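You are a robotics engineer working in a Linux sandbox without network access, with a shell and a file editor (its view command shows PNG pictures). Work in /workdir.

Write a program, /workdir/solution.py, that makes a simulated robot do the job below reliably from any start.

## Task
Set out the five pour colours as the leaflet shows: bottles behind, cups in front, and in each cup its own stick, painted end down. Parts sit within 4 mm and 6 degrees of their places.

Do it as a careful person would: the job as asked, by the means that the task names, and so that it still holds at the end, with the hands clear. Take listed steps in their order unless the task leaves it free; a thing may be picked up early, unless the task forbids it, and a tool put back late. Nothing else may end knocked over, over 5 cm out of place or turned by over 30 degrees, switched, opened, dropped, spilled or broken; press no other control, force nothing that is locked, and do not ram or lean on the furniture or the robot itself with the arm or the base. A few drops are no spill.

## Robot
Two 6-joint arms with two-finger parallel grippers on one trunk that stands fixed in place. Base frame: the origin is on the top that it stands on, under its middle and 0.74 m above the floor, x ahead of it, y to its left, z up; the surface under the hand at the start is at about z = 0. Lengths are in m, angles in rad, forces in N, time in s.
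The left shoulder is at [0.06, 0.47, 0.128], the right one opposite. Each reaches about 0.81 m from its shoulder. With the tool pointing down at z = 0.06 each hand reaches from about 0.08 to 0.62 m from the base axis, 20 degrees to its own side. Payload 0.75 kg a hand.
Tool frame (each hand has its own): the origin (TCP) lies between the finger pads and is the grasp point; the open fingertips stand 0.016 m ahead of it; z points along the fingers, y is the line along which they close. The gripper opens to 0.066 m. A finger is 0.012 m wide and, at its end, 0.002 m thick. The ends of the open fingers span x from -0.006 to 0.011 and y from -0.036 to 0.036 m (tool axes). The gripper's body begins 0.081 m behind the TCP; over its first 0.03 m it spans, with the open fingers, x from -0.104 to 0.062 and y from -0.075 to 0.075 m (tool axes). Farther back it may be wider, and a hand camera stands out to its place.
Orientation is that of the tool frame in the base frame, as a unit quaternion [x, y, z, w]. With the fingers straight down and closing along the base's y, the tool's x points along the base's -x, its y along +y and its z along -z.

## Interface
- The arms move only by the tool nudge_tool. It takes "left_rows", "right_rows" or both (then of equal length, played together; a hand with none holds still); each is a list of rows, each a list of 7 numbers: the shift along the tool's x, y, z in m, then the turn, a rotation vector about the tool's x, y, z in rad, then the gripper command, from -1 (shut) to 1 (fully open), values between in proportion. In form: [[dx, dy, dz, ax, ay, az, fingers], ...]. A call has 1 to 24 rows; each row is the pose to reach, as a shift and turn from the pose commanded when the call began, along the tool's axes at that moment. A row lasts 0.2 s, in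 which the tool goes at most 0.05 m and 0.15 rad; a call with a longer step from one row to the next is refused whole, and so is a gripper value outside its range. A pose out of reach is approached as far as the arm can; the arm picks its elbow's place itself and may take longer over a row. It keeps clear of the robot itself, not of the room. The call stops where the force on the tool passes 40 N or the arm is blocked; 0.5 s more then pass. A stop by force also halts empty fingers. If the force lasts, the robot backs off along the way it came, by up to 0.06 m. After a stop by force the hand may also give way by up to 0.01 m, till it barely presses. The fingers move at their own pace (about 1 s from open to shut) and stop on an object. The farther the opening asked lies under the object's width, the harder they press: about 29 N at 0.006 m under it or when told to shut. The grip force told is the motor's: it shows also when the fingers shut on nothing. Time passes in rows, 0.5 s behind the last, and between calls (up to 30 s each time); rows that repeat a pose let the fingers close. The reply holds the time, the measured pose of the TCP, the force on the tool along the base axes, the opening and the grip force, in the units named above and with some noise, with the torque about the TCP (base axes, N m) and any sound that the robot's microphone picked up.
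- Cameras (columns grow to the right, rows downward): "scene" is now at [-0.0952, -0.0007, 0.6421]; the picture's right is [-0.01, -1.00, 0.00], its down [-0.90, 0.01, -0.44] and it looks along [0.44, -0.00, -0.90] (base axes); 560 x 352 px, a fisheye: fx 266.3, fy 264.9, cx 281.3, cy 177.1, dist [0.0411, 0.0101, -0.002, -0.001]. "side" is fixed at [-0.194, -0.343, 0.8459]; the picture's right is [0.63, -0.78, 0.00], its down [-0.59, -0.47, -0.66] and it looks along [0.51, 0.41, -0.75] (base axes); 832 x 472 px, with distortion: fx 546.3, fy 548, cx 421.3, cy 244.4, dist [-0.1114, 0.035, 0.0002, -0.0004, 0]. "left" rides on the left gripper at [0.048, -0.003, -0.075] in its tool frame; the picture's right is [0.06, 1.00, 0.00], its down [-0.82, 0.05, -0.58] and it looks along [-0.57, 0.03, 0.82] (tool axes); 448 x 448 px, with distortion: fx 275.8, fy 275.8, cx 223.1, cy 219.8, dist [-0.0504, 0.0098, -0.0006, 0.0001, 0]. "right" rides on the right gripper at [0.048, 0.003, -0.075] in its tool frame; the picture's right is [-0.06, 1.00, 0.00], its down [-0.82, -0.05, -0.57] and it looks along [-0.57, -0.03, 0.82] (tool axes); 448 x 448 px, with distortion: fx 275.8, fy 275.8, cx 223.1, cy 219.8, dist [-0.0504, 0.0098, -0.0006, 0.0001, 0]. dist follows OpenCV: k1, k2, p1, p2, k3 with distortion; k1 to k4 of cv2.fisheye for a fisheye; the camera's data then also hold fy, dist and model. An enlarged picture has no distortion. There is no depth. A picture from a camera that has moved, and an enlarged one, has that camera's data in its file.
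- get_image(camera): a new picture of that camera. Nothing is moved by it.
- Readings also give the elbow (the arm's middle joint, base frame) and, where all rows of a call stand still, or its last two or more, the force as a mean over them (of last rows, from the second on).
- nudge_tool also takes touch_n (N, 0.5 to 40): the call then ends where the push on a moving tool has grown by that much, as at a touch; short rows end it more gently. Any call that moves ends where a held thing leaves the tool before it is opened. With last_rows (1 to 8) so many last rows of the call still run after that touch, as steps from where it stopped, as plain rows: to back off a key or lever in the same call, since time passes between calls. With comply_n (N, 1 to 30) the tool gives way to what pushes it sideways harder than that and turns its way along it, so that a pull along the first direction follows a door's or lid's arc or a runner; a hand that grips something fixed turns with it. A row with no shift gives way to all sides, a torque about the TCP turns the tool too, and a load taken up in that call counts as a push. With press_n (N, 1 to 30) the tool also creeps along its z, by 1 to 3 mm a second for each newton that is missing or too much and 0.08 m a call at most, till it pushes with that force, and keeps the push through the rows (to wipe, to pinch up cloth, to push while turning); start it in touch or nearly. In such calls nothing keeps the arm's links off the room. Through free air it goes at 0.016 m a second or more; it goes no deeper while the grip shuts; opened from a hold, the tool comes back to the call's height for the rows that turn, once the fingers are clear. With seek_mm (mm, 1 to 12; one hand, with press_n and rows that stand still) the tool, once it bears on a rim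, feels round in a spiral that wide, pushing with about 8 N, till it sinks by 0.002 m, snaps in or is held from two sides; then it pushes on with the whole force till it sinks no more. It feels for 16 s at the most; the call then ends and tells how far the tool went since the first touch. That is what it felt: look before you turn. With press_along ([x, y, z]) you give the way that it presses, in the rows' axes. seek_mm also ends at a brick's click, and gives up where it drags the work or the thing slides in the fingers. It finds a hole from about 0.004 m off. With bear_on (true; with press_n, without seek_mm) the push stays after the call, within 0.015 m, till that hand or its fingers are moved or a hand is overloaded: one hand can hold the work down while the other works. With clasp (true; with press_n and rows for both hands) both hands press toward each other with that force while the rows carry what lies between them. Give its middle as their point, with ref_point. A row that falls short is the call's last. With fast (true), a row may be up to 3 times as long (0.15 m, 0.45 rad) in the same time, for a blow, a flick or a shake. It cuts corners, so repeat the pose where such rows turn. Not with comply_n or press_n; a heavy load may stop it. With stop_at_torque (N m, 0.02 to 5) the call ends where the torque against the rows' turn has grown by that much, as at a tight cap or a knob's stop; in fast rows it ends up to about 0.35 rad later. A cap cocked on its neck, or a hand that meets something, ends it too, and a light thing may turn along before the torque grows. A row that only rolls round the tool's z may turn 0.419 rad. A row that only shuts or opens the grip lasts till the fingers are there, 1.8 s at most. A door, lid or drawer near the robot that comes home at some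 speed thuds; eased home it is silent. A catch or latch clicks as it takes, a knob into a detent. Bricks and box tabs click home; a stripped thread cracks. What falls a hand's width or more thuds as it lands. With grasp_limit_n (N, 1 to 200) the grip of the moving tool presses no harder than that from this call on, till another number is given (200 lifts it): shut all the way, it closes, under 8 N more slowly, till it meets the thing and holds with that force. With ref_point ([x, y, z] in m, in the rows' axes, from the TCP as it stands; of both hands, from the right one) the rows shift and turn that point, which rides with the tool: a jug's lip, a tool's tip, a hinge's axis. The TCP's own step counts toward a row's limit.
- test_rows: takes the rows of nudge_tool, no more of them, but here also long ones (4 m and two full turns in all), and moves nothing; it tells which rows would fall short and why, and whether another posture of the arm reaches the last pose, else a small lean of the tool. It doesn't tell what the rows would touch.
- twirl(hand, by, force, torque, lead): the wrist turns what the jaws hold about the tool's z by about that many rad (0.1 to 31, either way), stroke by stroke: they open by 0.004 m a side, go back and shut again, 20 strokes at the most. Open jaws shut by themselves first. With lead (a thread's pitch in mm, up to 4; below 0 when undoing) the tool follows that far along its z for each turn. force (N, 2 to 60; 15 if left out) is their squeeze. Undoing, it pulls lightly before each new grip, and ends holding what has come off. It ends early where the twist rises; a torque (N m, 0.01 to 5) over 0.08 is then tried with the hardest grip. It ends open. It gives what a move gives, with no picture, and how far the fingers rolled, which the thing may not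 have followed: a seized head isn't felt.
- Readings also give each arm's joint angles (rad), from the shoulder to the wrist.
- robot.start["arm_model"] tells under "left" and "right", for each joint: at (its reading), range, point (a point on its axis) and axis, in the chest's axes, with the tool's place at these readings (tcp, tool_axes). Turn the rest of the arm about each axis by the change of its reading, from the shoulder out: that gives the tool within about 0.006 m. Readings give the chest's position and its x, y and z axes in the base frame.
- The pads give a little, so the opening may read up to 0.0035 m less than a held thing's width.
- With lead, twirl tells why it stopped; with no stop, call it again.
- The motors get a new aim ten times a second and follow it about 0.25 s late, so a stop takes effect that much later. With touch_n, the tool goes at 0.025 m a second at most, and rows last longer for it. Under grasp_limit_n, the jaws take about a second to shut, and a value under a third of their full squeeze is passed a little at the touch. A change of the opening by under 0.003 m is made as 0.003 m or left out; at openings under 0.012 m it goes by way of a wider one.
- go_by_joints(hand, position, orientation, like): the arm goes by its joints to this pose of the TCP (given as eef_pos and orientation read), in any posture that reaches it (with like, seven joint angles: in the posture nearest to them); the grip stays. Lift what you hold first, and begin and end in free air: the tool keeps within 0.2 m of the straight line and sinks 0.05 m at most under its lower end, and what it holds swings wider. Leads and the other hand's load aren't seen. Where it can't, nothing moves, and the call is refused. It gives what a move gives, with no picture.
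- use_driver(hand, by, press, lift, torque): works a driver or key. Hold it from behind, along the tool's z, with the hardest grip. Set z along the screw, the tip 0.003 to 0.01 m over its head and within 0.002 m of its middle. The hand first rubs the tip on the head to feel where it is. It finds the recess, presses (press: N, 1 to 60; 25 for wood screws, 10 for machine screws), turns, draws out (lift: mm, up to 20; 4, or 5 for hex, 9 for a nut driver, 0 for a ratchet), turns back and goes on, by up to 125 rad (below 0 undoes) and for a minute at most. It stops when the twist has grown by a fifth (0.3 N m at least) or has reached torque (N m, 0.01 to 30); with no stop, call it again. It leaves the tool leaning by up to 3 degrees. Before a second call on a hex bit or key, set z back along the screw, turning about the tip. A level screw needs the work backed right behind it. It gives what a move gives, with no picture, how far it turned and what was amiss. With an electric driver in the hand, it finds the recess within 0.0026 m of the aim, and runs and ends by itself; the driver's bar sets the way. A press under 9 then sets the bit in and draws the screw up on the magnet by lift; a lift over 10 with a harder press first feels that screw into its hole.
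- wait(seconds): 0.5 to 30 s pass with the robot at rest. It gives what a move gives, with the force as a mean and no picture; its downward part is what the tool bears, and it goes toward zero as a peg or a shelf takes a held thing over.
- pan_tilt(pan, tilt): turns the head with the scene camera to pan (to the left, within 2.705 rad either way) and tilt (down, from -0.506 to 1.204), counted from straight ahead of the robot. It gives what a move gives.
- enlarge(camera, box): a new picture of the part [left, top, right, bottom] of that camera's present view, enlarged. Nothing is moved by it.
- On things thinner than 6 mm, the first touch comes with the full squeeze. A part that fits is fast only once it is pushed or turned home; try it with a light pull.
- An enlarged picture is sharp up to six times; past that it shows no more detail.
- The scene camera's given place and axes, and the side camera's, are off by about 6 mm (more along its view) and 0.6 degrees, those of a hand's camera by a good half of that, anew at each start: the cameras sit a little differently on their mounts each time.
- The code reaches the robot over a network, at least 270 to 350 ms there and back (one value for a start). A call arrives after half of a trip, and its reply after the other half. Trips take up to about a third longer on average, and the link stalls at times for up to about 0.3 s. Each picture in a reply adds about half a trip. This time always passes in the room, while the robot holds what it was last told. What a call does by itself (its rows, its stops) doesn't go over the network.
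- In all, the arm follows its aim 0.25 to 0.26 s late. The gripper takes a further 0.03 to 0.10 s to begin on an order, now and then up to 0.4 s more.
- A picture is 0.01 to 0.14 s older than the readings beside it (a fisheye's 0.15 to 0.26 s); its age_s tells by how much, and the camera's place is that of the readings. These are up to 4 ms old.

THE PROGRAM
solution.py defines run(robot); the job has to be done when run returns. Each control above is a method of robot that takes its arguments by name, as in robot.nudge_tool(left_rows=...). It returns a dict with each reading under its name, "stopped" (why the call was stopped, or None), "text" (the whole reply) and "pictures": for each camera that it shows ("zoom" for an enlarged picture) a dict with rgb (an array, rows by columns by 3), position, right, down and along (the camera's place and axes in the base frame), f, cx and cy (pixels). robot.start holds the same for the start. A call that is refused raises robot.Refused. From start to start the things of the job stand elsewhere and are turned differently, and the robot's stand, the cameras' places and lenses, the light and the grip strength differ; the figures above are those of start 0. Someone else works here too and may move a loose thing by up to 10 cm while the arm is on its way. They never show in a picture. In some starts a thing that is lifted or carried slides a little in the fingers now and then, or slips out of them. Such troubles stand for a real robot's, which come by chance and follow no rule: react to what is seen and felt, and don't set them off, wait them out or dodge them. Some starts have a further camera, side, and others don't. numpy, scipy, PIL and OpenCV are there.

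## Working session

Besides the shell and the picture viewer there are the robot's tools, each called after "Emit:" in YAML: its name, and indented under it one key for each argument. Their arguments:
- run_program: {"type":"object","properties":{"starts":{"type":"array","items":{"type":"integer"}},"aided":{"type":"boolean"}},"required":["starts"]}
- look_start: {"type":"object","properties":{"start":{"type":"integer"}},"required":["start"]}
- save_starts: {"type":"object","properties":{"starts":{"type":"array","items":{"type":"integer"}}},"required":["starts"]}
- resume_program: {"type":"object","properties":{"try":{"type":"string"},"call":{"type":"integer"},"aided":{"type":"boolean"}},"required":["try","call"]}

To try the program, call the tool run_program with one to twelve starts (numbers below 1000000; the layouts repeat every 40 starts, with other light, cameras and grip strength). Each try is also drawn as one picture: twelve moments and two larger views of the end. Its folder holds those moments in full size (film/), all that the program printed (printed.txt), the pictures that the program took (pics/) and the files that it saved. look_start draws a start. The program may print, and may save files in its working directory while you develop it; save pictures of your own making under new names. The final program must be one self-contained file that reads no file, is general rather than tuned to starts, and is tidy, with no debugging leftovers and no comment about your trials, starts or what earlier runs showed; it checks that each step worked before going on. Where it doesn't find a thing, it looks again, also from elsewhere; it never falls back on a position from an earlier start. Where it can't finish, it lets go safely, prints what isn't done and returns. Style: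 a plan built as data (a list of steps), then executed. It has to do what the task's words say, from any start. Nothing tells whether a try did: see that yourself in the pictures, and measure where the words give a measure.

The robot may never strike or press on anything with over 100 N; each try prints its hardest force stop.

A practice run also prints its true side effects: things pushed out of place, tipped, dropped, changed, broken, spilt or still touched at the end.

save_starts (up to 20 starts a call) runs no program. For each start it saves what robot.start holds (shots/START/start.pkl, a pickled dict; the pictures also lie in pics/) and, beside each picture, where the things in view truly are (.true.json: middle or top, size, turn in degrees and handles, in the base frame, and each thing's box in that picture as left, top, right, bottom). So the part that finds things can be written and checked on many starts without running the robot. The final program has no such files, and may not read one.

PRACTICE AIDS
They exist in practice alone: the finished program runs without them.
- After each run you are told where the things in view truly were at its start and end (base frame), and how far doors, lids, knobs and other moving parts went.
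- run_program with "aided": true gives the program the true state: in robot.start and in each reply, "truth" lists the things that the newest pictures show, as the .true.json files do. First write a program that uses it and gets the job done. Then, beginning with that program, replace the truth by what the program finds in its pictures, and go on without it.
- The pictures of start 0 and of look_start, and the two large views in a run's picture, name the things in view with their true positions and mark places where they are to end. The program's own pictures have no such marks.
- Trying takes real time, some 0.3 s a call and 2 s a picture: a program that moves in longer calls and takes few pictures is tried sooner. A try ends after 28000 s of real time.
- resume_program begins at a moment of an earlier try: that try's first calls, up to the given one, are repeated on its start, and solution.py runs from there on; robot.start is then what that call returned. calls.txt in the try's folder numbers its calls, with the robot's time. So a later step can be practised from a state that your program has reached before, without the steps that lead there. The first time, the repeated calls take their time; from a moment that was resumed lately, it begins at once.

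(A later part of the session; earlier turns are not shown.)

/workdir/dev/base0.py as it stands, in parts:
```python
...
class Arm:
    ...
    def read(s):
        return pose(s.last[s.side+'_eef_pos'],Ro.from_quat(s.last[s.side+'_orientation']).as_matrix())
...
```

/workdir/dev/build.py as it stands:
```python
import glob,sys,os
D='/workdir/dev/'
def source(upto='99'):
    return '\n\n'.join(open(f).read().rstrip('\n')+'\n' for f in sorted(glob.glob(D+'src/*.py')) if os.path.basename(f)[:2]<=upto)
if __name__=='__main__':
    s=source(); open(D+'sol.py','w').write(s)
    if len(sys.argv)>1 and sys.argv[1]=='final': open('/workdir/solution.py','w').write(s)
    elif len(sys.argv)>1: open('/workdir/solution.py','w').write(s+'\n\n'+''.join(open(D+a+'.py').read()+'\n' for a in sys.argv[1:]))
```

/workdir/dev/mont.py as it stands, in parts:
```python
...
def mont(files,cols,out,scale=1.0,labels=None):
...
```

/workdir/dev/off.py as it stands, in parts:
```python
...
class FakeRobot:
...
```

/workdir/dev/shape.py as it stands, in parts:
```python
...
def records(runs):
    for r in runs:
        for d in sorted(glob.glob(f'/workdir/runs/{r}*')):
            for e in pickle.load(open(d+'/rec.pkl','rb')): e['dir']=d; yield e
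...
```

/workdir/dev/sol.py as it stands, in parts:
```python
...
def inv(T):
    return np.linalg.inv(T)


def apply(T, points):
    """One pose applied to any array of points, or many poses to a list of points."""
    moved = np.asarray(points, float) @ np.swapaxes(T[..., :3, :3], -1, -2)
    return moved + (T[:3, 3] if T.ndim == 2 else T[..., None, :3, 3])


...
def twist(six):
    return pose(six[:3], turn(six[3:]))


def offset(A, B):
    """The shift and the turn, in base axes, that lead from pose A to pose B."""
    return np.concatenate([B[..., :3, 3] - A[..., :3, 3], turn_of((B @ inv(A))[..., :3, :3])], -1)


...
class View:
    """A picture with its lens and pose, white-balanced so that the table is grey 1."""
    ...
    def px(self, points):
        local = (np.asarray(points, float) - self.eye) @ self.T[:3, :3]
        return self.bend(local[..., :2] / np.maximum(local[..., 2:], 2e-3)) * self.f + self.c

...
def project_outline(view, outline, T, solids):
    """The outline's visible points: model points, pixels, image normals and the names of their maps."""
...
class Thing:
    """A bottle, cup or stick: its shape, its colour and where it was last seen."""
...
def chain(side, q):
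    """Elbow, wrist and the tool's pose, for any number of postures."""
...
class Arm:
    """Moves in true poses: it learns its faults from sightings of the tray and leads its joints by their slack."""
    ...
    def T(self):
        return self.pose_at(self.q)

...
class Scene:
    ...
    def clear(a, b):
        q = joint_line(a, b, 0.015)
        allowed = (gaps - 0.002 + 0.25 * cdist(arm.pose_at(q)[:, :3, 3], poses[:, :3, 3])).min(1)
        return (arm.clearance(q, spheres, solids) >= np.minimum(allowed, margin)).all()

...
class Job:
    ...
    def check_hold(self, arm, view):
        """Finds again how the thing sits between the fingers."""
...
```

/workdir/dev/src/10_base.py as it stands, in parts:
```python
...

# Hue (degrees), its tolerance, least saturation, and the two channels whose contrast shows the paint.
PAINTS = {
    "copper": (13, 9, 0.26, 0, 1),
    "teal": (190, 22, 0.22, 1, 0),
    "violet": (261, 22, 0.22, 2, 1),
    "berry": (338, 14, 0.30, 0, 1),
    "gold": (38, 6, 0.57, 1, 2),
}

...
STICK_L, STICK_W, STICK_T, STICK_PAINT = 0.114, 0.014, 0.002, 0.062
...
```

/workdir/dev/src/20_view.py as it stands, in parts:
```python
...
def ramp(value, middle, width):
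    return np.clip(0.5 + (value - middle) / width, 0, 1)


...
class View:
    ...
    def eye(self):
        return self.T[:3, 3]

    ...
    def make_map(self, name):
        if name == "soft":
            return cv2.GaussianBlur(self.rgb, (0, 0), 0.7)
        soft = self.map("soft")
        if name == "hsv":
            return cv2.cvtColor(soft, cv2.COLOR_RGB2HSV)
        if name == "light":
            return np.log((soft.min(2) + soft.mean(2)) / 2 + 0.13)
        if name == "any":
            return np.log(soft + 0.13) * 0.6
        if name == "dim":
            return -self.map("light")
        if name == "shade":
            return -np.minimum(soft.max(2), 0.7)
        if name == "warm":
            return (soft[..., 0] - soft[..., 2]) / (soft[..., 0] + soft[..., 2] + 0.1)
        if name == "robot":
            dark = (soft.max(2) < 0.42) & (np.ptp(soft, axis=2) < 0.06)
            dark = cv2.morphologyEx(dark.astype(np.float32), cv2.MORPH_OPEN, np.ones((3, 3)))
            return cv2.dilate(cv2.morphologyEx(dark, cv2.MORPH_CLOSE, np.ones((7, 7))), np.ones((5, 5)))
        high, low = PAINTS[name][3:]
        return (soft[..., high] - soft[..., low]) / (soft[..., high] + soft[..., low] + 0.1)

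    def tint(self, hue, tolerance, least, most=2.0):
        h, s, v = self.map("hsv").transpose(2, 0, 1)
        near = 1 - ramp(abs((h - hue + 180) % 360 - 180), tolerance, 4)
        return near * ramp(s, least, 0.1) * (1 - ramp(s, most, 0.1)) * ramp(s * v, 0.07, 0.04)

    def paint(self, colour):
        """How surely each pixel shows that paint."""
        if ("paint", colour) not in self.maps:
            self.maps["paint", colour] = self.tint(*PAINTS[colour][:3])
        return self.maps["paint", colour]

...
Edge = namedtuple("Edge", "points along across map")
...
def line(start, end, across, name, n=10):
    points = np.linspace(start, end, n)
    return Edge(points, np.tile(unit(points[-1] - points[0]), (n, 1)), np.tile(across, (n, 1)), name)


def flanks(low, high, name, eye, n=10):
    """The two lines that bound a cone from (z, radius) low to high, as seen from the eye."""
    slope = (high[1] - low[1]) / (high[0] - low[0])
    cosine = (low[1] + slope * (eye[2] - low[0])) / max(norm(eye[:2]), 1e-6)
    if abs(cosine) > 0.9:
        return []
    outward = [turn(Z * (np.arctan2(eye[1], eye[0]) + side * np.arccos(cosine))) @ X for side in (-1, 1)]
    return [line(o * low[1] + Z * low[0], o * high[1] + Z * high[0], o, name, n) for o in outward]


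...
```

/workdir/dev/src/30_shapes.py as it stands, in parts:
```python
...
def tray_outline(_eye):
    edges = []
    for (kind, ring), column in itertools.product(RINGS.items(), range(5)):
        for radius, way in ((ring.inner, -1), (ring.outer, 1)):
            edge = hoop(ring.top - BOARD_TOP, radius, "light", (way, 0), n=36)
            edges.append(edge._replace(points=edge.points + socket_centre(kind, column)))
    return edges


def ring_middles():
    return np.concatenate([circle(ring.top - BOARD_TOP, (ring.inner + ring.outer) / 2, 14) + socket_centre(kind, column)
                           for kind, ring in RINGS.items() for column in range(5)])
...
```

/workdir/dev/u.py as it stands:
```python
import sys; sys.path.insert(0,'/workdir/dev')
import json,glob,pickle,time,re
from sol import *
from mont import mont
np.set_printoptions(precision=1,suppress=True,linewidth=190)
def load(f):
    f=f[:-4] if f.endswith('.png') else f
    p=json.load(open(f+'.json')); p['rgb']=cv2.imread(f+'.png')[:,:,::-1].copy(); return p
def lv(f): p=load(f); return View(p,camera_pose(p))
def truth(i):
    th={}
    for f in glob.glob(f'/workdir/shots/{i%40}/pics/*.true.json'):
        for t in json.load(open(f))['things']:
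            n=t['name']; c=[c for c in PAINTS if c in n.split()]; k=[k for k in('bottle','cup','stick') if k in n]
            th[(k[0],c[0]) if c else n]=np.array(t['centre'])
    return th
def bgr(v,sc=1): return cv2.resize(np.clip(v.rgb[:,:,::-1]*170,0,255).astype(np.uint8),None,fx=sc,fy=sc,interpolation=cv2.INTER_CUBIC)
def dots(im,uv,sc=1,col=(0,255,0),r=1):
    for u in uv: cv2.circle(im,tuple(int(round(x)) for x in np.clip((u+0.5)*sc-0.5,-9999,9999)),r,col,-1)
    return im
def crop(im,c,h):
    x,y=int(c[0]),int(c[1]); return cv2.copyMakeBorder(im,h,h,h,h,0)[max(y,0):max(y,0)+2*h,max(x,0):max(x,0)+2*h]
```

View /workdir/dev/m.png

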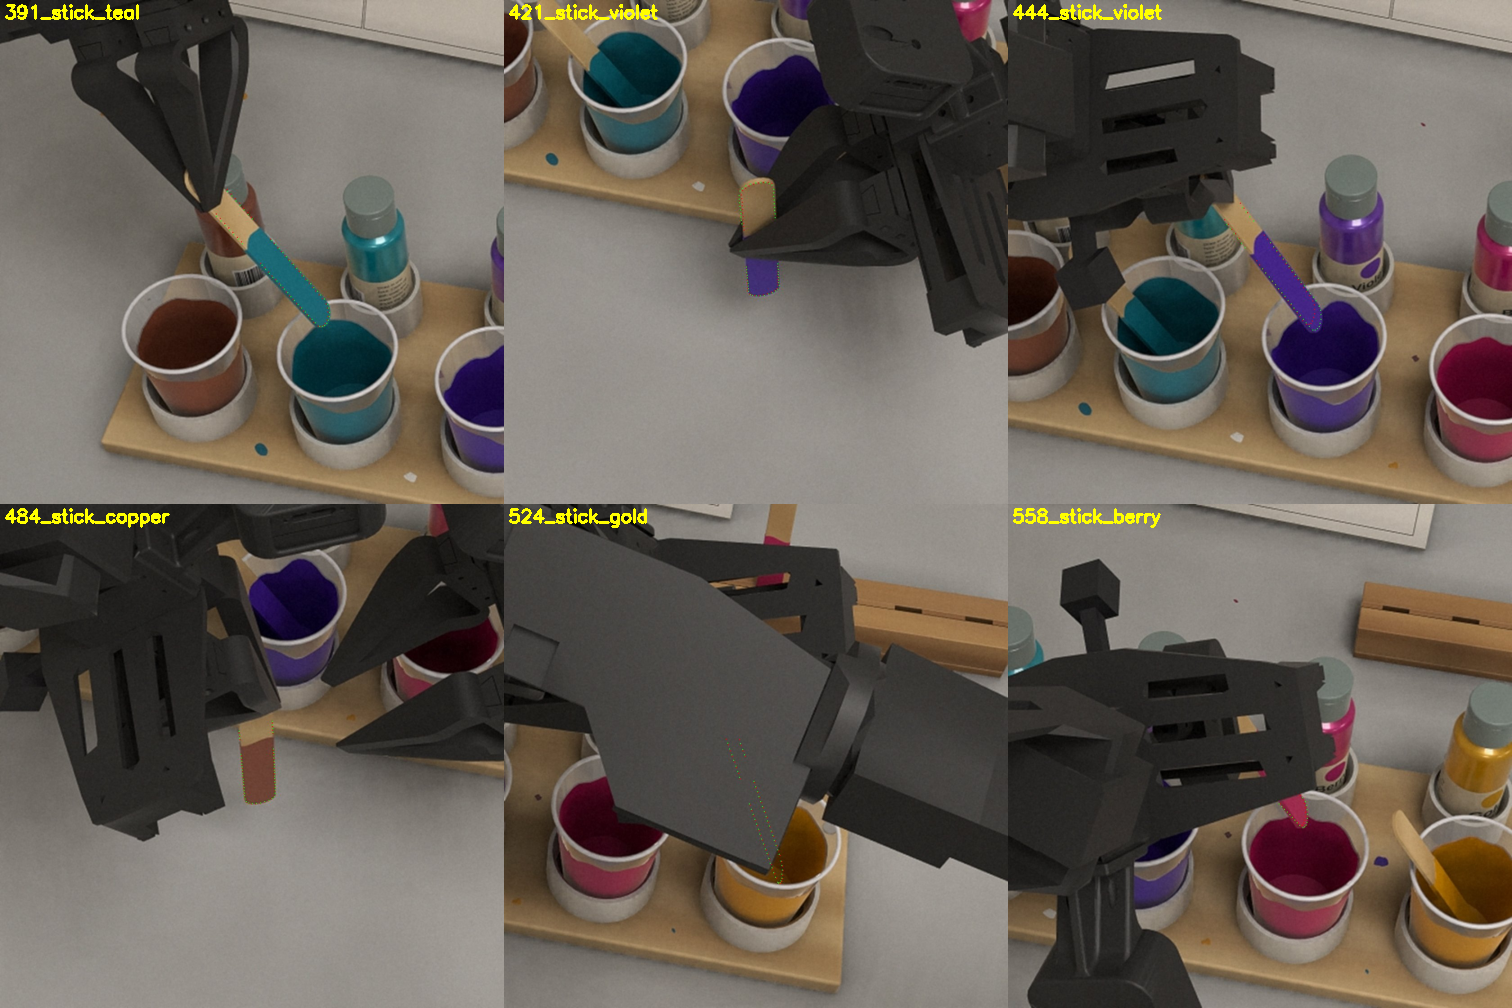

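```bash
cd /workdir/dev; python3 - <<'E'
import re
def sub(f,a,b,n=1):
    s=open(f).read(); assert s.count(a)>=1,(f,a); open(f,'w').write(s.replace(a,b) if n==0 else s.replace(a,b,n))
sub('src/10_base.py','''# Hue (degrees), its tolerance, least saturation, and the two channels whose contrast shows the paint.
PAINTS = {
    "copper": (13, 9, 0.26, 0, 1),
    "teal": (190, 22, 0.22, 1, 0),
    "violet": (261, 22, 0.22, 2, 1),
    "berry": (338, 14, 0.30, 0, 1),
    "gold": (38, 6, 0.57, 1, 2),
}''','''# A paint's tints as hue (degrees), its tolerance and least saturation; the two channels whose contrast shows it.
Paint = namedtuple("Paint", "tints channels")
PAINTS = {
    "copper": Paint([(13, 9, 0.26)], (0, 1)),
    "teal": Paint([(190, 22, 0.22)], (1, 0)),
    "violet": Paint([(261, 22, 0.22)], (2, 1)),
    "berry": Paint([(338, 14, 0.30)], (0, 1)),
    "gold": Paint([(38, 6, 0.57), (28, 7, 0.86)], (1, 2)),
}''')
sub('src/20_view.py','high, low = PAINTS[name][3:]','high, low = PAINTS[name].channels')
sub('src/20_view.py','''    def tint(self, hue, tolerance, least, most=2.0):''','''    def tint(self, hue, tolerance, least):''')
sub('src/20_view.py','''ramp(s, least, 0.1) * (1 - ramp(s, most, 0.1)) * ramp''','''ramp(s, least, 0.1) * ramp''')
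sub('src/20_view.py','''self.tint(*PAINTS[colour][:3])''','''np.max([self.tint(*tint) for tint in PAINTS[colour].tints], 0)''')
sub('src/30_shapes.py','''        edges = []
        for side in (-1, 1):
            y = side * STICK_W / 2
            edges += [line([0, y, 0.008], [0, y, STICK_PAINT - 0.008], side * Y, paint, 16),
                      line([0, y, STICK_PAINT + 0.008], [0, y, STICK_L - 0.008], side * Y, "warm", 12)]
        outward = np.array([[0, np.cos(a), np.sin(a)] for a in np.linspace(0.4, np.pi - 0.4, 9)])
        top, tip = outward * STICK_W / 2 + Z * (STICK_L - STICK_W / 2), (Z - outward) * STICK_W / 2
        return edges + [Edge(top, np.cross(X, outward), outward, "warm"), Edge(tip, np.cross(X, outward), -outward, paint)]
''','''        edges = []
        for side in (-1, 1):
            y = side * STICK_W / 2
            edges += [line([0, y, 0.008], [0, y, STICK_PAINT - 0.008], side * Y, "any", 16),
                      line([0, y, STICK_PAINT + 0.008], [0, y, STICK_L - 0.008], side * Y, "any", 12)]
        outward = np.array([[0, np.cos(a), np.sin(a)] for a in np.linspace(0.4, np.pi - 0.4, 9)])
        top, tip = outward * STICK_W / 2 + Z * (STICK_L - STICK_W / 2), (Z - outward) * STICK_W / 2
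        edges += [Edge(top, np.cross(X, outward), outward, "any"), Edge(tip, np.cross(X, outward), -outward, "any")]
        return [thickened(edge, STICK_T, eye) for edge in edges]
''')
sub('src/20_view.py','''def flanks(''','''def thickened(edge, thickness, eye):
    """The edge of a plate that is thick along x, moved to the face on which it bounds the plate as seen from the eye."""
    behind = np.sign(((eye - edge.points) * edge.across).sum(1) * eye[0])
    return edge._replace(points=edge.points - np.outer(behind, X) * thickness / 2)


def flanks(''')
E
python3 build.py; cat shape.py | head -50; cat hold.py
```

```text
# calibrate shape constants on recorded pictures with truth:  shape.py kind run...
from u import *
import sol
HALF=dict(bottle=.052,cup=.035,stick=.057)
def records(runs):
    for r in runs:
        for d in sorted(glob.glob(f'/workdir/runs/{r}*')):
            for e in pickle.load(open(d+'/rec.pkl','rb')): e['dir']=d; yield e
def cases(kind,runs,minscale=1200):
    for e in records(runs):
        if e['kind']=='learn' or e['C'] is None or e['picture']['call']<60 and e['kind']=='look': continue
        v=View(e['picture'],e['T'],e['white'])
        for k,t in e['truth'].items():
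            if k[0]==kind and t['call']==e['picture']['call'] and t['tilt']==0 and round(t['centre'][2]-HALF[kind],3) in(0,0.012):
                T=pose(apply(e['C'],t['centre'])-Z*HALF[kind]); th=Thing(*k)
                if v.scale(T[:3,3]+Z*.05)>minscale and v.holds(v.px(apply(T,[[0,0,0],[0,0,.08]])),15).all():
                    S=tray_solids(e['tray'])+[s for kk,TT in e['things'].items() if kk!=k and TT is not None for s in Thing(*kk).solids(TT)]
                    if e['kind']=='look': S+=finger_solids(e['tool'],e['width'])
                    yield dict(v=v,th=th,T=T,S=S,name=e['dir'][-10:]+'/%d'%e['picture']['call'])
if __name__=='__main__':
    kind=sys.argv[1]; C=list(cases(kind,sys.argv[2:],900 if kind=='cup' else 1200)); print(len(C))
    names=dict(bottle='BOTTLE_R BOTTLE_HEEL SHOULDER LABEL_FROM LABEL_TO CAP_R CAP_FROM BOTTLE_H',cup='CUP_RIM_R CUP_BEAD CUP_H')[kind].split()
    def score():
        s=0
        for c in C:
            p,uv,n,nm=project_outline(c['v'],c['th'].outline,c['F'],c['S']+c['th'].own_blockers(c['F']))
            if len(p): s+=np.clip(fall(c['v'],nm,uv[:,None],n),0,.15).mean()
        return s
    for it in range(4):
        for c in C:
            T=snap(c['v'],c['th'].outline,shifted(c['T'],grid(steps(.004,.0005),steps(.004,.0005),[0])),c['S'])
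            f=fit_outline(c['v'],c['th'].outline,T,T,[.003,.003,.0002,.002,.002,.002],c['S']+c['th'].own_blockers(T)); c['F']=f.T; c['share']=f.share
        C=[c for c in C if c['share']>0.2]
        print(len(C),'share',np.percentile([c['share'] for c in C],[10,50,90]).round(2).tolist(),'xy',np.std([offset(c['T'],c['F'])[:2] for c in C],0)*1e3,{n:round(getattr(sol,n)*1e3,2) for n in names})
        for n in names:
            x=getattr(sol,n); ds=np.array([0,-.15,.15,-.4,.4,-1,1])*1e-3*(1 if n.endswith('_R') else 2); sc=[]
            for d in ds: setattr(sol,n,x+d); sc.append(score())
            setattr(sol,n,x+ds[np.argmax(sc)])
    ims=[]
    for c in sorted(C,key=lambda c:-c['v'].scale(c['T'][:3,3]))[:12]:
        sc=2500/c['v'].scale(c['T'][:3,3]+Z*.05)*1.3; im=dots(bgr(c['v'],sc),project_outline(c['v'],c['th'].outline,c['F'],c['S']+c['th'].own_blockers(c['F']))[1],sc); ims.append(crop(im,c['v'].px(apply(c['F'],Z*.05))*sc,180))
    mont(ims,6,f'm_{kind}.png')
# offline robustness of check_hold on recorded hand pictures: hold.py kind runs...
from shape import *
kind=sys.argv[1]; rng=np.random.default_rng(0)
class A: pass
job=Job.__new__(Job); bad=0; n=0; ims=[]; t0=time.time()
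_f=sol.fit_outline; last={}
def f(*a,**k):
    r=_f(*a,**k); last['g']=last.get('f'); last['f']=r; return r
sol.fit_outline=f
for e in records(sys.argv[2:]):
    if e['kind']!='look' or not e['load'] or e['load'][0]!=kind: continue
    v=View(e['picture'],e['T'],e['white']); out=[]; sh=[]
    for k in range(4):
        a=A(); a.load=Thing(*e['load']); a.T=e['tool']; a.width=e['width']
        d=np.zeros(6) if k==0 else rng.uniform(-1,1,6)*[.005,0,.008,0,.12,0]
        a.hold=twist(d)@e['hold']; ok=job.check_hold(a,v); last['f']=last['f'] if last['f'].share>last['g'].share+.05 else last['g']; sh.append(last['f'].share)
        out.append(apply(a.hold,[[0,0,0],[0,0,.07]]).ravel() if ok else np.full(6,np.nan))
        if k==0: ims.append(crop(dots(bgr(v,1.5),project_outline(v,a.load.outline,last['f'].T,[])[1],1.5),v.px(apply(last['f'].T,Z*.06))*1.5,200))
    out=np.array(out); t=e['truth'].get(e['load']); 
    er=(apply(a.T,out[0,:3]+(out[0,3:]-out[0,:3])/.07*HALF[kind])-apply(e['C'],t['centre']))*1e3 if t and e['C'] is not None else None
    print(e['dir'][-10:],e['picture']['call'],e['load'][1],np.round(sh,2).tolist(),'dev',np.abs(out[1:]-out[0]).max(1)*1e3,'err',er,'tilt %.1f/%s'%(np.degrees(lean_of(a.T@pose(R=swing(Z,unit(out[0,3:]-out[0,:3]))))),t and t['tilt'])); n+=1
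print((time.time()-t0)/n/4); mont(ims[:24],6,'/tmp/m.png')
```

```bash
cd /workdir/dev; cat > hs.py <<'E'
# offline test of stick fits in head zooms: hs.py runs...
from shape import *
rng=np.random.default_rng(0)
from off import FakeRobot
job=Job.__new__(Job); arms=[Arm(FakeRobot(0),s) for s in ('left','right')]; job.arms=arms
_f=sol.fit_outline; F=[]
def f(*a,**k):
    r=_f(*a,**k); F.append(r); return r
sol.fit_outline=f
ims=[]
for e in records(sys.argv[1:]):
    if e['kind']!='zoom': continue
    hold=[i for i,a in enumerate(e['arms']) if a['load'] and a['load'][0]=='stick']
    if not hold: continue
    v=View(e['picture'],e['T'],e['white'])
    for a,d in zip(arms,e['arms']):
        a.q=d['q']; a.width=d['width']; a.load=Thing(*d['load']) if d['load'] else None; a.hold=d['hold']
        E=d['T']@inv(chain(a.side,a.q)[2]); a.faults=np.r_[np.zeros(12),offset(np.eye(4),inv(chain(a.side,a.q)[2])@d['T'])]
    a=arms[hold[0]]; h0=a.hold; t=e['truth'][e['arms'][hold[0]]['load']]; out=[]
    for k in range(4):
        d=np.zeros(6) if k==0 else rng.uniform(-1,1,6)*[.003,0,.006,0,.12,0]
        a.hold=twist(d)@h0; F.clear(); ok=job.check_hold(a,v); b=max(F,key=lambda f:f.share)
        out.append('%s %d %.2f %s'%(int(ok),b.matched,b.share,(apply(a.T@a.hold,Z*.057)-apply(e['C'],t['centre']))*1e3+[1.2,0,0]))
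        if k==0: ims.append(crop(dots(bgr(v,1.5),project_outline(v,a.load.outline,b.T,[])[1],1.5),v.px(apply(b.T,Z*.06))*1.5,150))
    print(e['dir'][-10:],e['picture']['call'],a.load.colour[:3],' | '.join(out))
mont(ims[:30],6,'/tmp/m.png')
E
python3 hs.py 011
```

```text
011_start0 422 tea 1 56 1.00 [ 0.7 -0.1 -1.2] | 1 56 1.00 [ 0.8 -0.1 -1.3] | 1 56 1.00 [ 0.8 -0.1 -1.4] | 1 56 1.00 [ 0.8 -0.1 -1.4]
011_start0 427 tea 1 57 1.00 [ 1.4 -0.4 -0.6] | 1 57 1.00 [ 1.4 -0.4 -0.5] | 1 57 1.00 [ 1.5 -0.4 -0.6] | 1 57 1.00 [ 1.4 -0.4 -0.6]
011_start0 434 tea 1 55 0.96 [ 1.5  0.6 -0.7] | 1 55 0.96 [ 1.5  0.6 -0.7] | 1 55 0.96 [ 1.5  0.6 -0.7] | 1 55 0.96 [ 1.6  0.7 -1. ]
011_start0 454 vio 1 56 0.88 [ 0.9 -0.6 -0.5] | 1 57 0.89 [ 0.8 -0.6 -0.4] | 1 55 0.86 [ 1.  -0.6 -2.1] | 1 56 0.88 [ 1.  -0.6 -2.1]
011_start0 456 vio 1 61 0.94 [ 0.9 -0.6 -2.8] | 1 61 0.94 [ 0.9 -0.6 -2.8] | 1 61 0.94 [ 0.9 -0.6 -2.9] | 1 61 0.94 [ 0.9 -0.6 -2.9]
011_start0 459 vio 1 59 0.92 [ 0.8 -0.2 -1.6] | 1 59 0.92 [ 0.8 -0.2 -1.6] | 1 59 0.92 [ 0.9 -0.2 -1.7] | 1 60 0.94 [ 0.7 -0.2 -1.5]
011_start0 462 vio 1 63 0.97 [ 1.3  0.  -1.8] | 1 63 0.97 [ 1.2  0.1 -1.7] | 1 62 0.95 [ 1.3  0.  -1.8] | 1 63 0.97 [ 1.3  0.  -1.7]
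011_start0 465 vio 1 62 0.95 [ 0.6  0.1 -0.9] | 1 62 0.95 [ 0.6  0.1 -0.9] | 1 62 0.95 [ 0.6  0.1 -1. ] | 1 63 0.97 [ 0.6  0.1 -1. ]
011_start0 469 vio 0 0 0.00 [-0.6  2.2  1. ] | 0 0 0.00 [0.2 2.1 6.4] | 0 0 0.00 [2.8 2.1 5.7] | 0 0 0.00 [-3.   2.2 -3.6]
011_start0 489 cop 1 54 1.00 [-0.4 -0.4 -0.2] | 1 54 1.00 [-0.4 -0.4 -0.2] | 1 55 1.00 [-0.6 -0.4  0.2] | 1 55 1.00 [-0.6 -0.4  0.3]
011_start0 494 cop 1 55 0.87 [ 0.5  0.2 -0.4] | 1 56 0.89 [ 0.5  0.2 -0.4] | 1 56 0.89 [ 0.5  0.2 -0.4] | 1 56 0.89 [ 0.5  0.2 -0.4]
011_start0 506 vio 0 0 0.00 [1.4 2.2 1. ] | 0 0 0.00 [-1.7  2.2  3.5] | 0 0 0.00 [ 0.9  2.2 -4.5] | 0 0 0.00 [4.2 2.1 5.5]
011_start0 525 gol 1 55 1.00 [ 2.4 -0.1 -3.4] | 1 55 1.00 [ 2.6 -0.1 -3.7] | 1 55 1.00 [ 2.6 -0.1 -3.7] | 1 55 1.00 [ 2.5 -0.1 -3.5]
011_start0 531 gol 1 45 0.88 [ 0.6 -0.7 -2. ] | 1 44 0.86 [ 0.6 -0.7 -1.8] | 1 45 0.88 [ 0.6 -0.7 -1.9] | 1 45 0.88 [ 0.4 -0.6 -1.3]
011_start0 538 gol 1 47 0.87 [ 2.4 -0.9 -4.6] | 1 47 0.87 [ 2.3 -0.9 -4.2] | 1 46 0.85 [ 2.2 -0.8 -4.1] | 1 47 0.87 [ 2.4 -0.9 -4.6]
011_start0 546 vio 0 0 0.00 [2.4 2.2 1. ] | 0 0 0.00 [0.4 2.2 6. ] | 0 0 0.00 [ 0.3  2.2 -4.7] | 0 0 0.00 [ 0.3  2.2 -3.7]
011_start0 567 ber 1 54 0.98 [ 1.1 -0.3 -0.8] | 1 54 0.98 [ 1.  -0.3 -0.7] | 1 54 0.98 [ 1.  -0.3 -0.6] | 1 54 0.98 [ 1.  -0.3 -0.7]
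011_start0 572 ber 1 54 0.95 [ 0.4 -0.2  0.1] | 1 52 0.95 [ 0.3 -0.2  0.4] | 1 54 0.95 [ 0.3 -0.2  0.2] | 1 54 0.95 [ 0.4 -0.2  0.1]
011_start2 413 tea 1 54 1.00 [ 0.9 -0.3  0.3] | 1 54 1.00 [ 0.8 -0.3  0.3] | 1 54 1.00 [ 0.9 -0.3  0.3] | 1 54 1.00 [ 0.9 -0.3  0.2]
011_start2 418 tea 1 39 0.85 [0.7 0.2 0. ] | 1 39 0.85 [0.7 0.2 0.1] | 1 40 0.87 [ 0.8  0.2 -0.1] | 1 39 0.85 [ 0.7  0.2 -0.1]
011_start2 424 tea 1 40 0.89 [ 1.5  0.2 -0.5] | 1 41 0.91 [ 1.5  0.2 -0.3] | 1 40 0.89 [ 1.6  0.2 -0.6] | 1 41 0.89 [ 1.6  0.2 -0.6]
011_start2 450 vio 1 58 0.91 [ 1.3  0.4 -1.3] | 1 59 0.92 [ 1.3  0.4 -1.3] | 1 59 0.92 [ 1.3  0.4 -1.3] | 1 59 0.92 [ 1.3  0.4 -1.3]
011_start2 454 vio 1 55 0.95 [ 0.8 -0.5  0.6] | 1 54 0.95 [ 0.8 -0.5  0.6] | 1 54 0.95 [ 0.8 -0.5  0.8] | 1 54 0.95 [ 0.8 -0.5  0.7]
011_start2 461 vio 1 38 0.67 [-0.1 -1.1  2.3] | 1 39 0.68 [-0.5 -0.5  2.8] | 1 38 0.67 [-0.5 -0.5  2.8] | 1 41 0.71 [-0.6 -0.5  3.1]
011_start2 465 vio 1 47 1.00 [-0.   0.1  0.9] | 1 47 1.00 [0.1 0.1 0.4] | 1 48 1.00 [0.1 0.1 0.5] | 1 47 1.00 [0.  0.1 0.7]
011_start2 473 vio 1 54 0.93 [ 1.3 -0.1 -0.5] | 1 53 0.91 [ 1.3 -0.1 -0.5] | 1 53 0.93 [ 1.2 -0.1 -0.3] | 1 54 0.93 [ 1.2 -0.1 -0.4]
011_start2 499 cop 1 59 0.92 [ 0.3  0.3 -0.8] | 1 59 0.92 [ 0.4  0.3 -1.2] | 1 58 0.91 [ 0.4  0.3 -1. ] | 1 59 0.92 [ 0.4  0.3 -1.2]
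011_start2 503 cop 1 58 1.00 [-0.  -0.6  0.9] | 1 58 1.00 [-0.  -0.6  0.9] | 1 58 1.00 [-0.1 -0.6  0.9] | 1 57 1.00 [-0.1 -0.6  1. ]
011_start2 510 cop 1 46 0.81 [-0.4 -0.8  1.7] | 1 46 0.81 [-0.5 -0.8  2. ] | 1 46 0.81 [-0.4 -0.8  1.8] | 1 46 0.81 [-0.4 -0.8  1.7]
011_start2 514 cop 1 46 1.00 [-0.3 -0.2  4.4] | 1 46 1.00 [-0.3 -0.2  4.4] | 1 45 0.98 [-0.1 -0.2  4.1] | 1 45 0.98 [-0.2 -0.2  4.2]
011_start2 521 cop 1 53 1.00 [ 0.4 -0.2  1.5] | 1 53 1.00 [ 0.4 -0.2  1.5] | 1 53 1.00 [ 0.4 -0.3  1.6] | 1 54 1.00 [ 0.5 -0.2  1.4]
011_start2 548 gol 1 51 0.96 [ 0.7  0.2 -0.9] | 1 51 0.96 [ 0.8  0.2 -1.1] | 1 51 0.96 [ 0.7  0.2 -1. ] | 1 51 0.96 [ 0.8  0.2 -1. ]
011_start2 553 gol 1 48 0.94 [ 1.9  0.  -0.6] | 1 48 0.94 [ 1.7  0.1 -0.3] | 1 48 0.94 [ 1.9  0.1 -0.5] | 1 47 0.94 [ 1.9  0.1 -0.5]
011_start2 560 gol 1 46 0.90 [ 1.3 -0.1 -0.2] | 1 46 0.90 [ 2.  -0.6 -1.9] | 1 48 0.92 [ 1.5 -0.4 -1.1] | 1 44 0.85 [ 1.7  5.  10.5]
011_start2 599 ber 1 58 0.92 [ 0.6 -0.3 -2.3] | 1 59 0.94 [ 0.3 -0.2 -0.9] | 1 58 0.92 [ 0.6 -0.3 -2.3] | 1 58 0.92 [ 0.1 -0.3 -3. ]
011_start2 602 ber 1 55 0.96 [-0.  -0.2  1.1] | 1 55 0.96 [-0.  -0.2  1.1] | 1 55 0.96 [-0.  -0.2  1.1] | 1 55 0.96 [-0.  -0.2  1.1]
011_start2 609 ber 1 34 0.61 [ 0.2 -2.6  2.3] | 1 34 0.61 [-0.2 -1.   2.3] | 1 34 0.61 [-0.2 -1.   2.2] | 1 36 0.64 [-0.1 -1.   2.1]
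011_start2 613 ber 1 49 1.00 [-0.1 -0.3  1.4] | 1 47 1.00 [-0.2 -0.3  1.9] | 1 49 1.00 [-0.2 -0.3  1.8] | 1 49 1.00 [-0.1 -0.3  1.6]
011_start2 621 ber 1 49 0.92 [ 0.7 -0.   0.6] | 1 52 0.96 [ 1.  -0.3 -0.4] | 1 51 0.94 [ 1.  -0.3 -0.3] | 1 49 0.94 [ 1.1 -0.3 -0.4]
011_start6 385 tea 1 55 1.00 [ 0.7 -0.5 -0.8] | 1 55 1.00 [ 0.7 -0.5 -0.8] | 1 54 1.00 [ 0.7 -0.5 -0.9] | 1 55 1.00 [ 0.7 -0.5 -0.8]
011_start6 391 tea 1 60 0.97 [ 0.7 -0.5  0.5] | 1 60 0.97 [ 0.7 -0.5  0.5] | 1 59 0.97 [ 0.7 -0.5  0.5] | 1 59 0.97 [ 0.7 -0.5  0.5]
011_start6 397 tea 1 60 0.98 [ 0.3  0.2 -0.1] | 1 60 0.98 [ 0.3  0.3 -0.2] | 1 60 0.98 [ 0.4  0.3 -0.3] | 1 60 0.98 [ 0.3  0.3 -0.2]
011_start6 417 vio 1 58 0.91 [ 0.4 -0.7 -1.1] | 1 58 0.91 [ 0.5 -0.7 -1.1] | 1 57 0.89 [ 0.4 -0.7 -1.1] | 1 59 0.92 [ 0.4 -0.7 -1.1]
011_start6 421 vio 1 55 0.96 [ 0.7 -0.3  0.2] | 1 56 0.98 [ 0.7 -0.3  0.2] | 1 55 0.96 [ 0.7 -0.3  0.2] | 1 55 0.96 [ 0.7 -0.3  0.2]
011_start6 433 vio 1 43 0.77 [-0.2 -1.   1.3] | 1 43 0.77 [-0.2 -1.   1.3] | 1 42 0.75 [-0.2 -1.   1.5] | 1 43 0.77 [ 0.2 -0.9  0.5]
011_start6 437 vio 1 45 0.96 [ 0.4 -0.4  2.3] | 1 45 0.96 [ 0.4 -0.4  2.3] | 1 45 0.96 [ 0.4 -0.3  2.2] | 1 45 0.96 [ 0.4 -0.3  2.2]
011_start6 444 vio 1 53 1.00 [-0.7  0.4  2.5] | 1 53 1.00 [-0.6  0.4  2.3] | 1 53 1.00 [-0.6  0.4  2.5] | 1 53 1.00 [-0.6  0.4  2.4]
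011_start6 469 cop 1 60 0.94 [ 0.9 -0.5 -1.7] | 1 60 0.94 [ 0.9 -0.5 -1.7] | 1 60 0.94 [ 0.9 -0.5 -1.7] | 1 60 0.94 [ 0.6 -0.4 -0.5]
011_start6 473 cop 1 56 0.97 [ 0.2 -0.  -0.5] | 1 56 0.97 [ 0.2  0.  -0.5] | 1 56 0.97 [ 0.2 -0.  -0.5] | 1 56 0.97 [ 0.2  0.  -0.5]
011_start6 480 cop 1 44 0.77 [ 0.5 -1.6  1.4] | 1 45 0.79 [ 0.3 -1.7  1.8] | 1 47 0.81 [-0.2 -0.8  2.5] | 1 46 0.81 [ 0.2 -1.8  2.1]
011_start6 484 cop 1 46 0.98 [-0.8 -0.6  3.8] | 1 46 0.98 [-0.8 -0.6  3.9] | 1 46 0.98 [-0.8 -0.6  3.8] | 1 46 0.98 [-0.8 -0.6  4. ]
011_start6 492 cop 1 55 1.00 [ 0.5 -0.8  1.7] | 1 55 1.00 [ 0.4 -0.8  1.8] | 1 55 1.00 [ 0.5 -0.8  1.7] | 1 55 1.00 [ 0.5 -0.8  1.7]
011_start6 519 gol 1 54 0.96 [ 0.2  0.3 -1.6] | 1 55 0.96 [ 0.2  0.3 -1.6] | 1 54 0.96 [ 0.2  0.3 -1.6] | 1 54 0.96 [ 0.2  0.3 -1.6]
011_start6 524 gol 1 14 0.32 [-0.9 -1.3 -4.1] | 1 16 0.32 [-8.8  1.4  0.9] | 0 15 0.26 [ 4.9 -1.1 -5. ] | 1 15 0.34 [-0.6 -1.5 -5. ]
011_start6 550 ber 1 52 0.95 [ 1.1 -0.5 -2.2] | 1 52 0.95 [ 1.1 -0.5 -2.2] | 1 52 0.95 [ 1.1 -0.5 -2.2] | 1 53 0.96 [ 1.2 -0.5 -2.1]
011_start6 558 ber 1 23 0.96 [ 0.6 -0.2 -1. ] | 1 22 0.92 [ 0.8 -0.1 -0.8] | 1 21 0.88 [ 1.   0.1 -0.1] | 1 23 0.96 [ 0.6 -0.2 -0.9]
011_start6 562 ber 1 38 0.93 [ 0.1 -0.   1. ] | 1 38 0.93 [0.2 0.  1.2] | 1 38 0.93 [ 0.1 -0.   1.2] | 1 38 0.93 [-0.2  0.   1.7]
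011_start9 466 tea 1 54 1.00 [0.9 0.1 0.4] | 1 55 1.00 [0.9 0.1 0.3] | 1 55 1.00 [0.2 0.1 1.8] | 1 54 1.00 [0.9 0.1 0.4]
011_start9 471 tea 1 41 0.91 [-0.1 -0.3 -0.2] | 1 41 0.91 [-0.1 -0.3 -0.1] | 1 41 0.91 [-0.2 -0.3 -0. ] | 1 40 0.89 [-0.1 -0.3 -0.2]
011_start9 498 vio 1 62 0.94 [ 1.7 -0.6 -2.6] | 1 61 0.94 [ 1.8 -0.6 -2.7] | 1 61 0.92 [ 1.8 -0.6 -2.6] | 1 61 0.94 [ 1.8 -0.6 -2.7]
011_start9 500 vio 1 60 0.92 [ 2.2 -0.5 -2.4] | 1 61 0.92 [ 2.1 -0.4 -2.2] | 1 60 0.92 [ 1.8 -0.4 -1.1] | 1 60 0.91 [ 2.2 -0.4 -2.4]
011_start9 503 vio 1 60 0.91 [ 1.9  0.2 -0.9] | 1 60 0.91 [ 2.2  0.2 -1.8] | 1 60 0.91 [ 1.9  0.3 -0.8] | 1 60 0.91 [ 2.3  0.2 -1.9]
011_start9 506 vio 1 61 0.92 [ 2.3 -0.4 -1.8] | 1 61 0.92 [ 2.  -0.3 -0.8] | 1 61 0.92 [ 2.3 -0.4 -1.8] | 1 61 0.92 [ 2.3 -0.4 -1.8]
011_start9 508 vio 1 62 0.94 [ 1.4 -0.2 -1.7] | 1 62 0.94 [ 1.4 -0.3 -1.7] | 1 62 0.94 [ 1.4 -0.2 -1.7] | 1 62 0.94 [ 1.4 -0.2 -1.7]
011_start9 510 vio 1 60 0.91 [ 1.5 -0.2 -2.3] | 1 59 0.89 [ 1.5 -0.2 -2.3] | 1 61 0.92 [ 1.5 -0.2 -2.3] | 1 60 0.91 [ 1.5 -0.2 -2.3]
011_start9 522 cop 1 58 0.91 [ 1.3 -0.5 -2.4] | 1 58 0.91 [ 1.3 -0.5 -2.4] | 1 58 0.91 [ 1.4 -0.5 -2.5] | 1 58 0.91 [ 1.3 -0.5 -2.4]
011_start9 526 cop 1 25 0.96 [ 1.1 -0.1 -2. ] | 1 25 0.96 [ 1.1  0.  -2.1] | 1 25 0.96 [ 1.1 -0.1 -2.1] | 1 25 0.96 [ 1.1 -0.1 -2. ]
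011_start9 533 cop 1 21 0.88 [ 1.6 -0.7 -2.9] | 1 21 0.88 [ 1.5 -0.9 -2.9] | 1 21 0.88 [ 1.8 -0.7 -3.1] | 1 21 0.88 [ 1.5 -0.8 -2.9]
011_start9 537 cop 1 37 0.64 [0.5 3.6 9.7] | 1 37 0.64 [ 0.5  3.7 10.1] | 1 37 0.64 [0.5 3.6 9.7] | 1 37 0.65 [ 0.5  3.7 10.2]
011_start9 544 cop 1 59 0.98 [-0.   0.1  1.3] | 1 59 0.98 [0.  0.1 1.3] | 1 59 0.98 [-0.   0.1  1.4] | 1 59 0.98 [-0.   0.1  1.4]
011_start9 551 cop 1 59 0.98 [ 1.  -0.2 -0.5] | 1 59 0.98 [ 1.1 -0.1 -0.7] | 1 58 0.97 [ 0.9 -0.2 -0.4] | 1 58 0.97 [ 1.1 -0.1 -0.7]
011_start9 580 gol 1 55 0.96 [ 1.7 -0.6 -2. ] | 1 55 0.98 [ 1.8 -0.7 -2.1] | 1 54 0.96 [ 1.6 -0.6 -1.8] | 1 54 0.95 [ 1.7 -0.7 -2. ]
011_start9 585 gol 1 47 1.00 [-0.6  1.4  5.3] | 1 47 1.00 [0.5 0.7 2.8] | 1 46 1.00 [-1.   1.6  6. ] | 1 47 1.00 [-0.9  1.6  5.9]
011_start9 592 gol 1 47 0.96 [0.5 1.4 2.8] | 1 47 0.96 [0.2 1.6 3.6] | 1 48 0.98 [-0.7  2.   5.1] | 1 48 0.98 [-1.   2.2  5.9]
011_start9 598 gol 1 48 1.00 [0.8 0.8 2.8] | 1 48 1.00 [0.8 0.8 2.7] | 1 47 0.98 [0.9 0.8 2.7] | 1 47 0.98 [0.  1.2 4.2]
011_start9 605 gol 1 46 0.96 [-1.5  1.5  5.7] | 1 47 0.96 [-2.3  2.1  7.7] | 1 46 0.96 [-1.4  1.5  5.4] | 1 46 0.96 [-0.8  1.2  4.4]
011_start9 654 ber 1 57 0.97 [ 0.6 -0.2 -0.5] | 1 56 0.95 [ 0.6 -0.2 -0.5] | 1 57 0.95 [ 0.8 -0.2 -0.9] | 1 57 0.97 [ 0.6 -0.2 -0.5]
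011_start9 659 ber 0 6 0.25 [ 0.1 -0.6 -2. ] | 1 12 0.75 [18.6 -1.2 -3.1] | 1 11 0.42 [ 15.9  -7.5 -17. ] | 1 10 0.37 [ 15.1  -9.  -18.8]Traceback (most recent call last):
  File "/workdir/dev/hs.py", line 26, in <module>
    mont(ims[:30],6,'/tmp/m.png')
    ~~~~^^^^^^^^^^^^^^^^^^^^^^^^^
  File "/workdir/dev/mont.py", line 4, in mont
    ims=[cv2.resize(i,None,fx=scale,fy=scale,interpolation=cv2.INTER_CUBIC if scale>1 else cv2.INTER_AREA) for i in ims]
         ~~~~~~~~~~^^^^^^^^^^^^^^^^^^^^^^^^^^^^^^^^^^^^^^^^^^^^^^^^^^^^^^^^^^^^^^^^^^^^^^^^^^^^^^^^^^^^^^^
cv2.error: OpenCV(4.12.0) /io/opencv/modules/imgproc/src/resize.cpp:4208: error: (-215:Assertion failed) !ssize.empty() in function 'resize'
```

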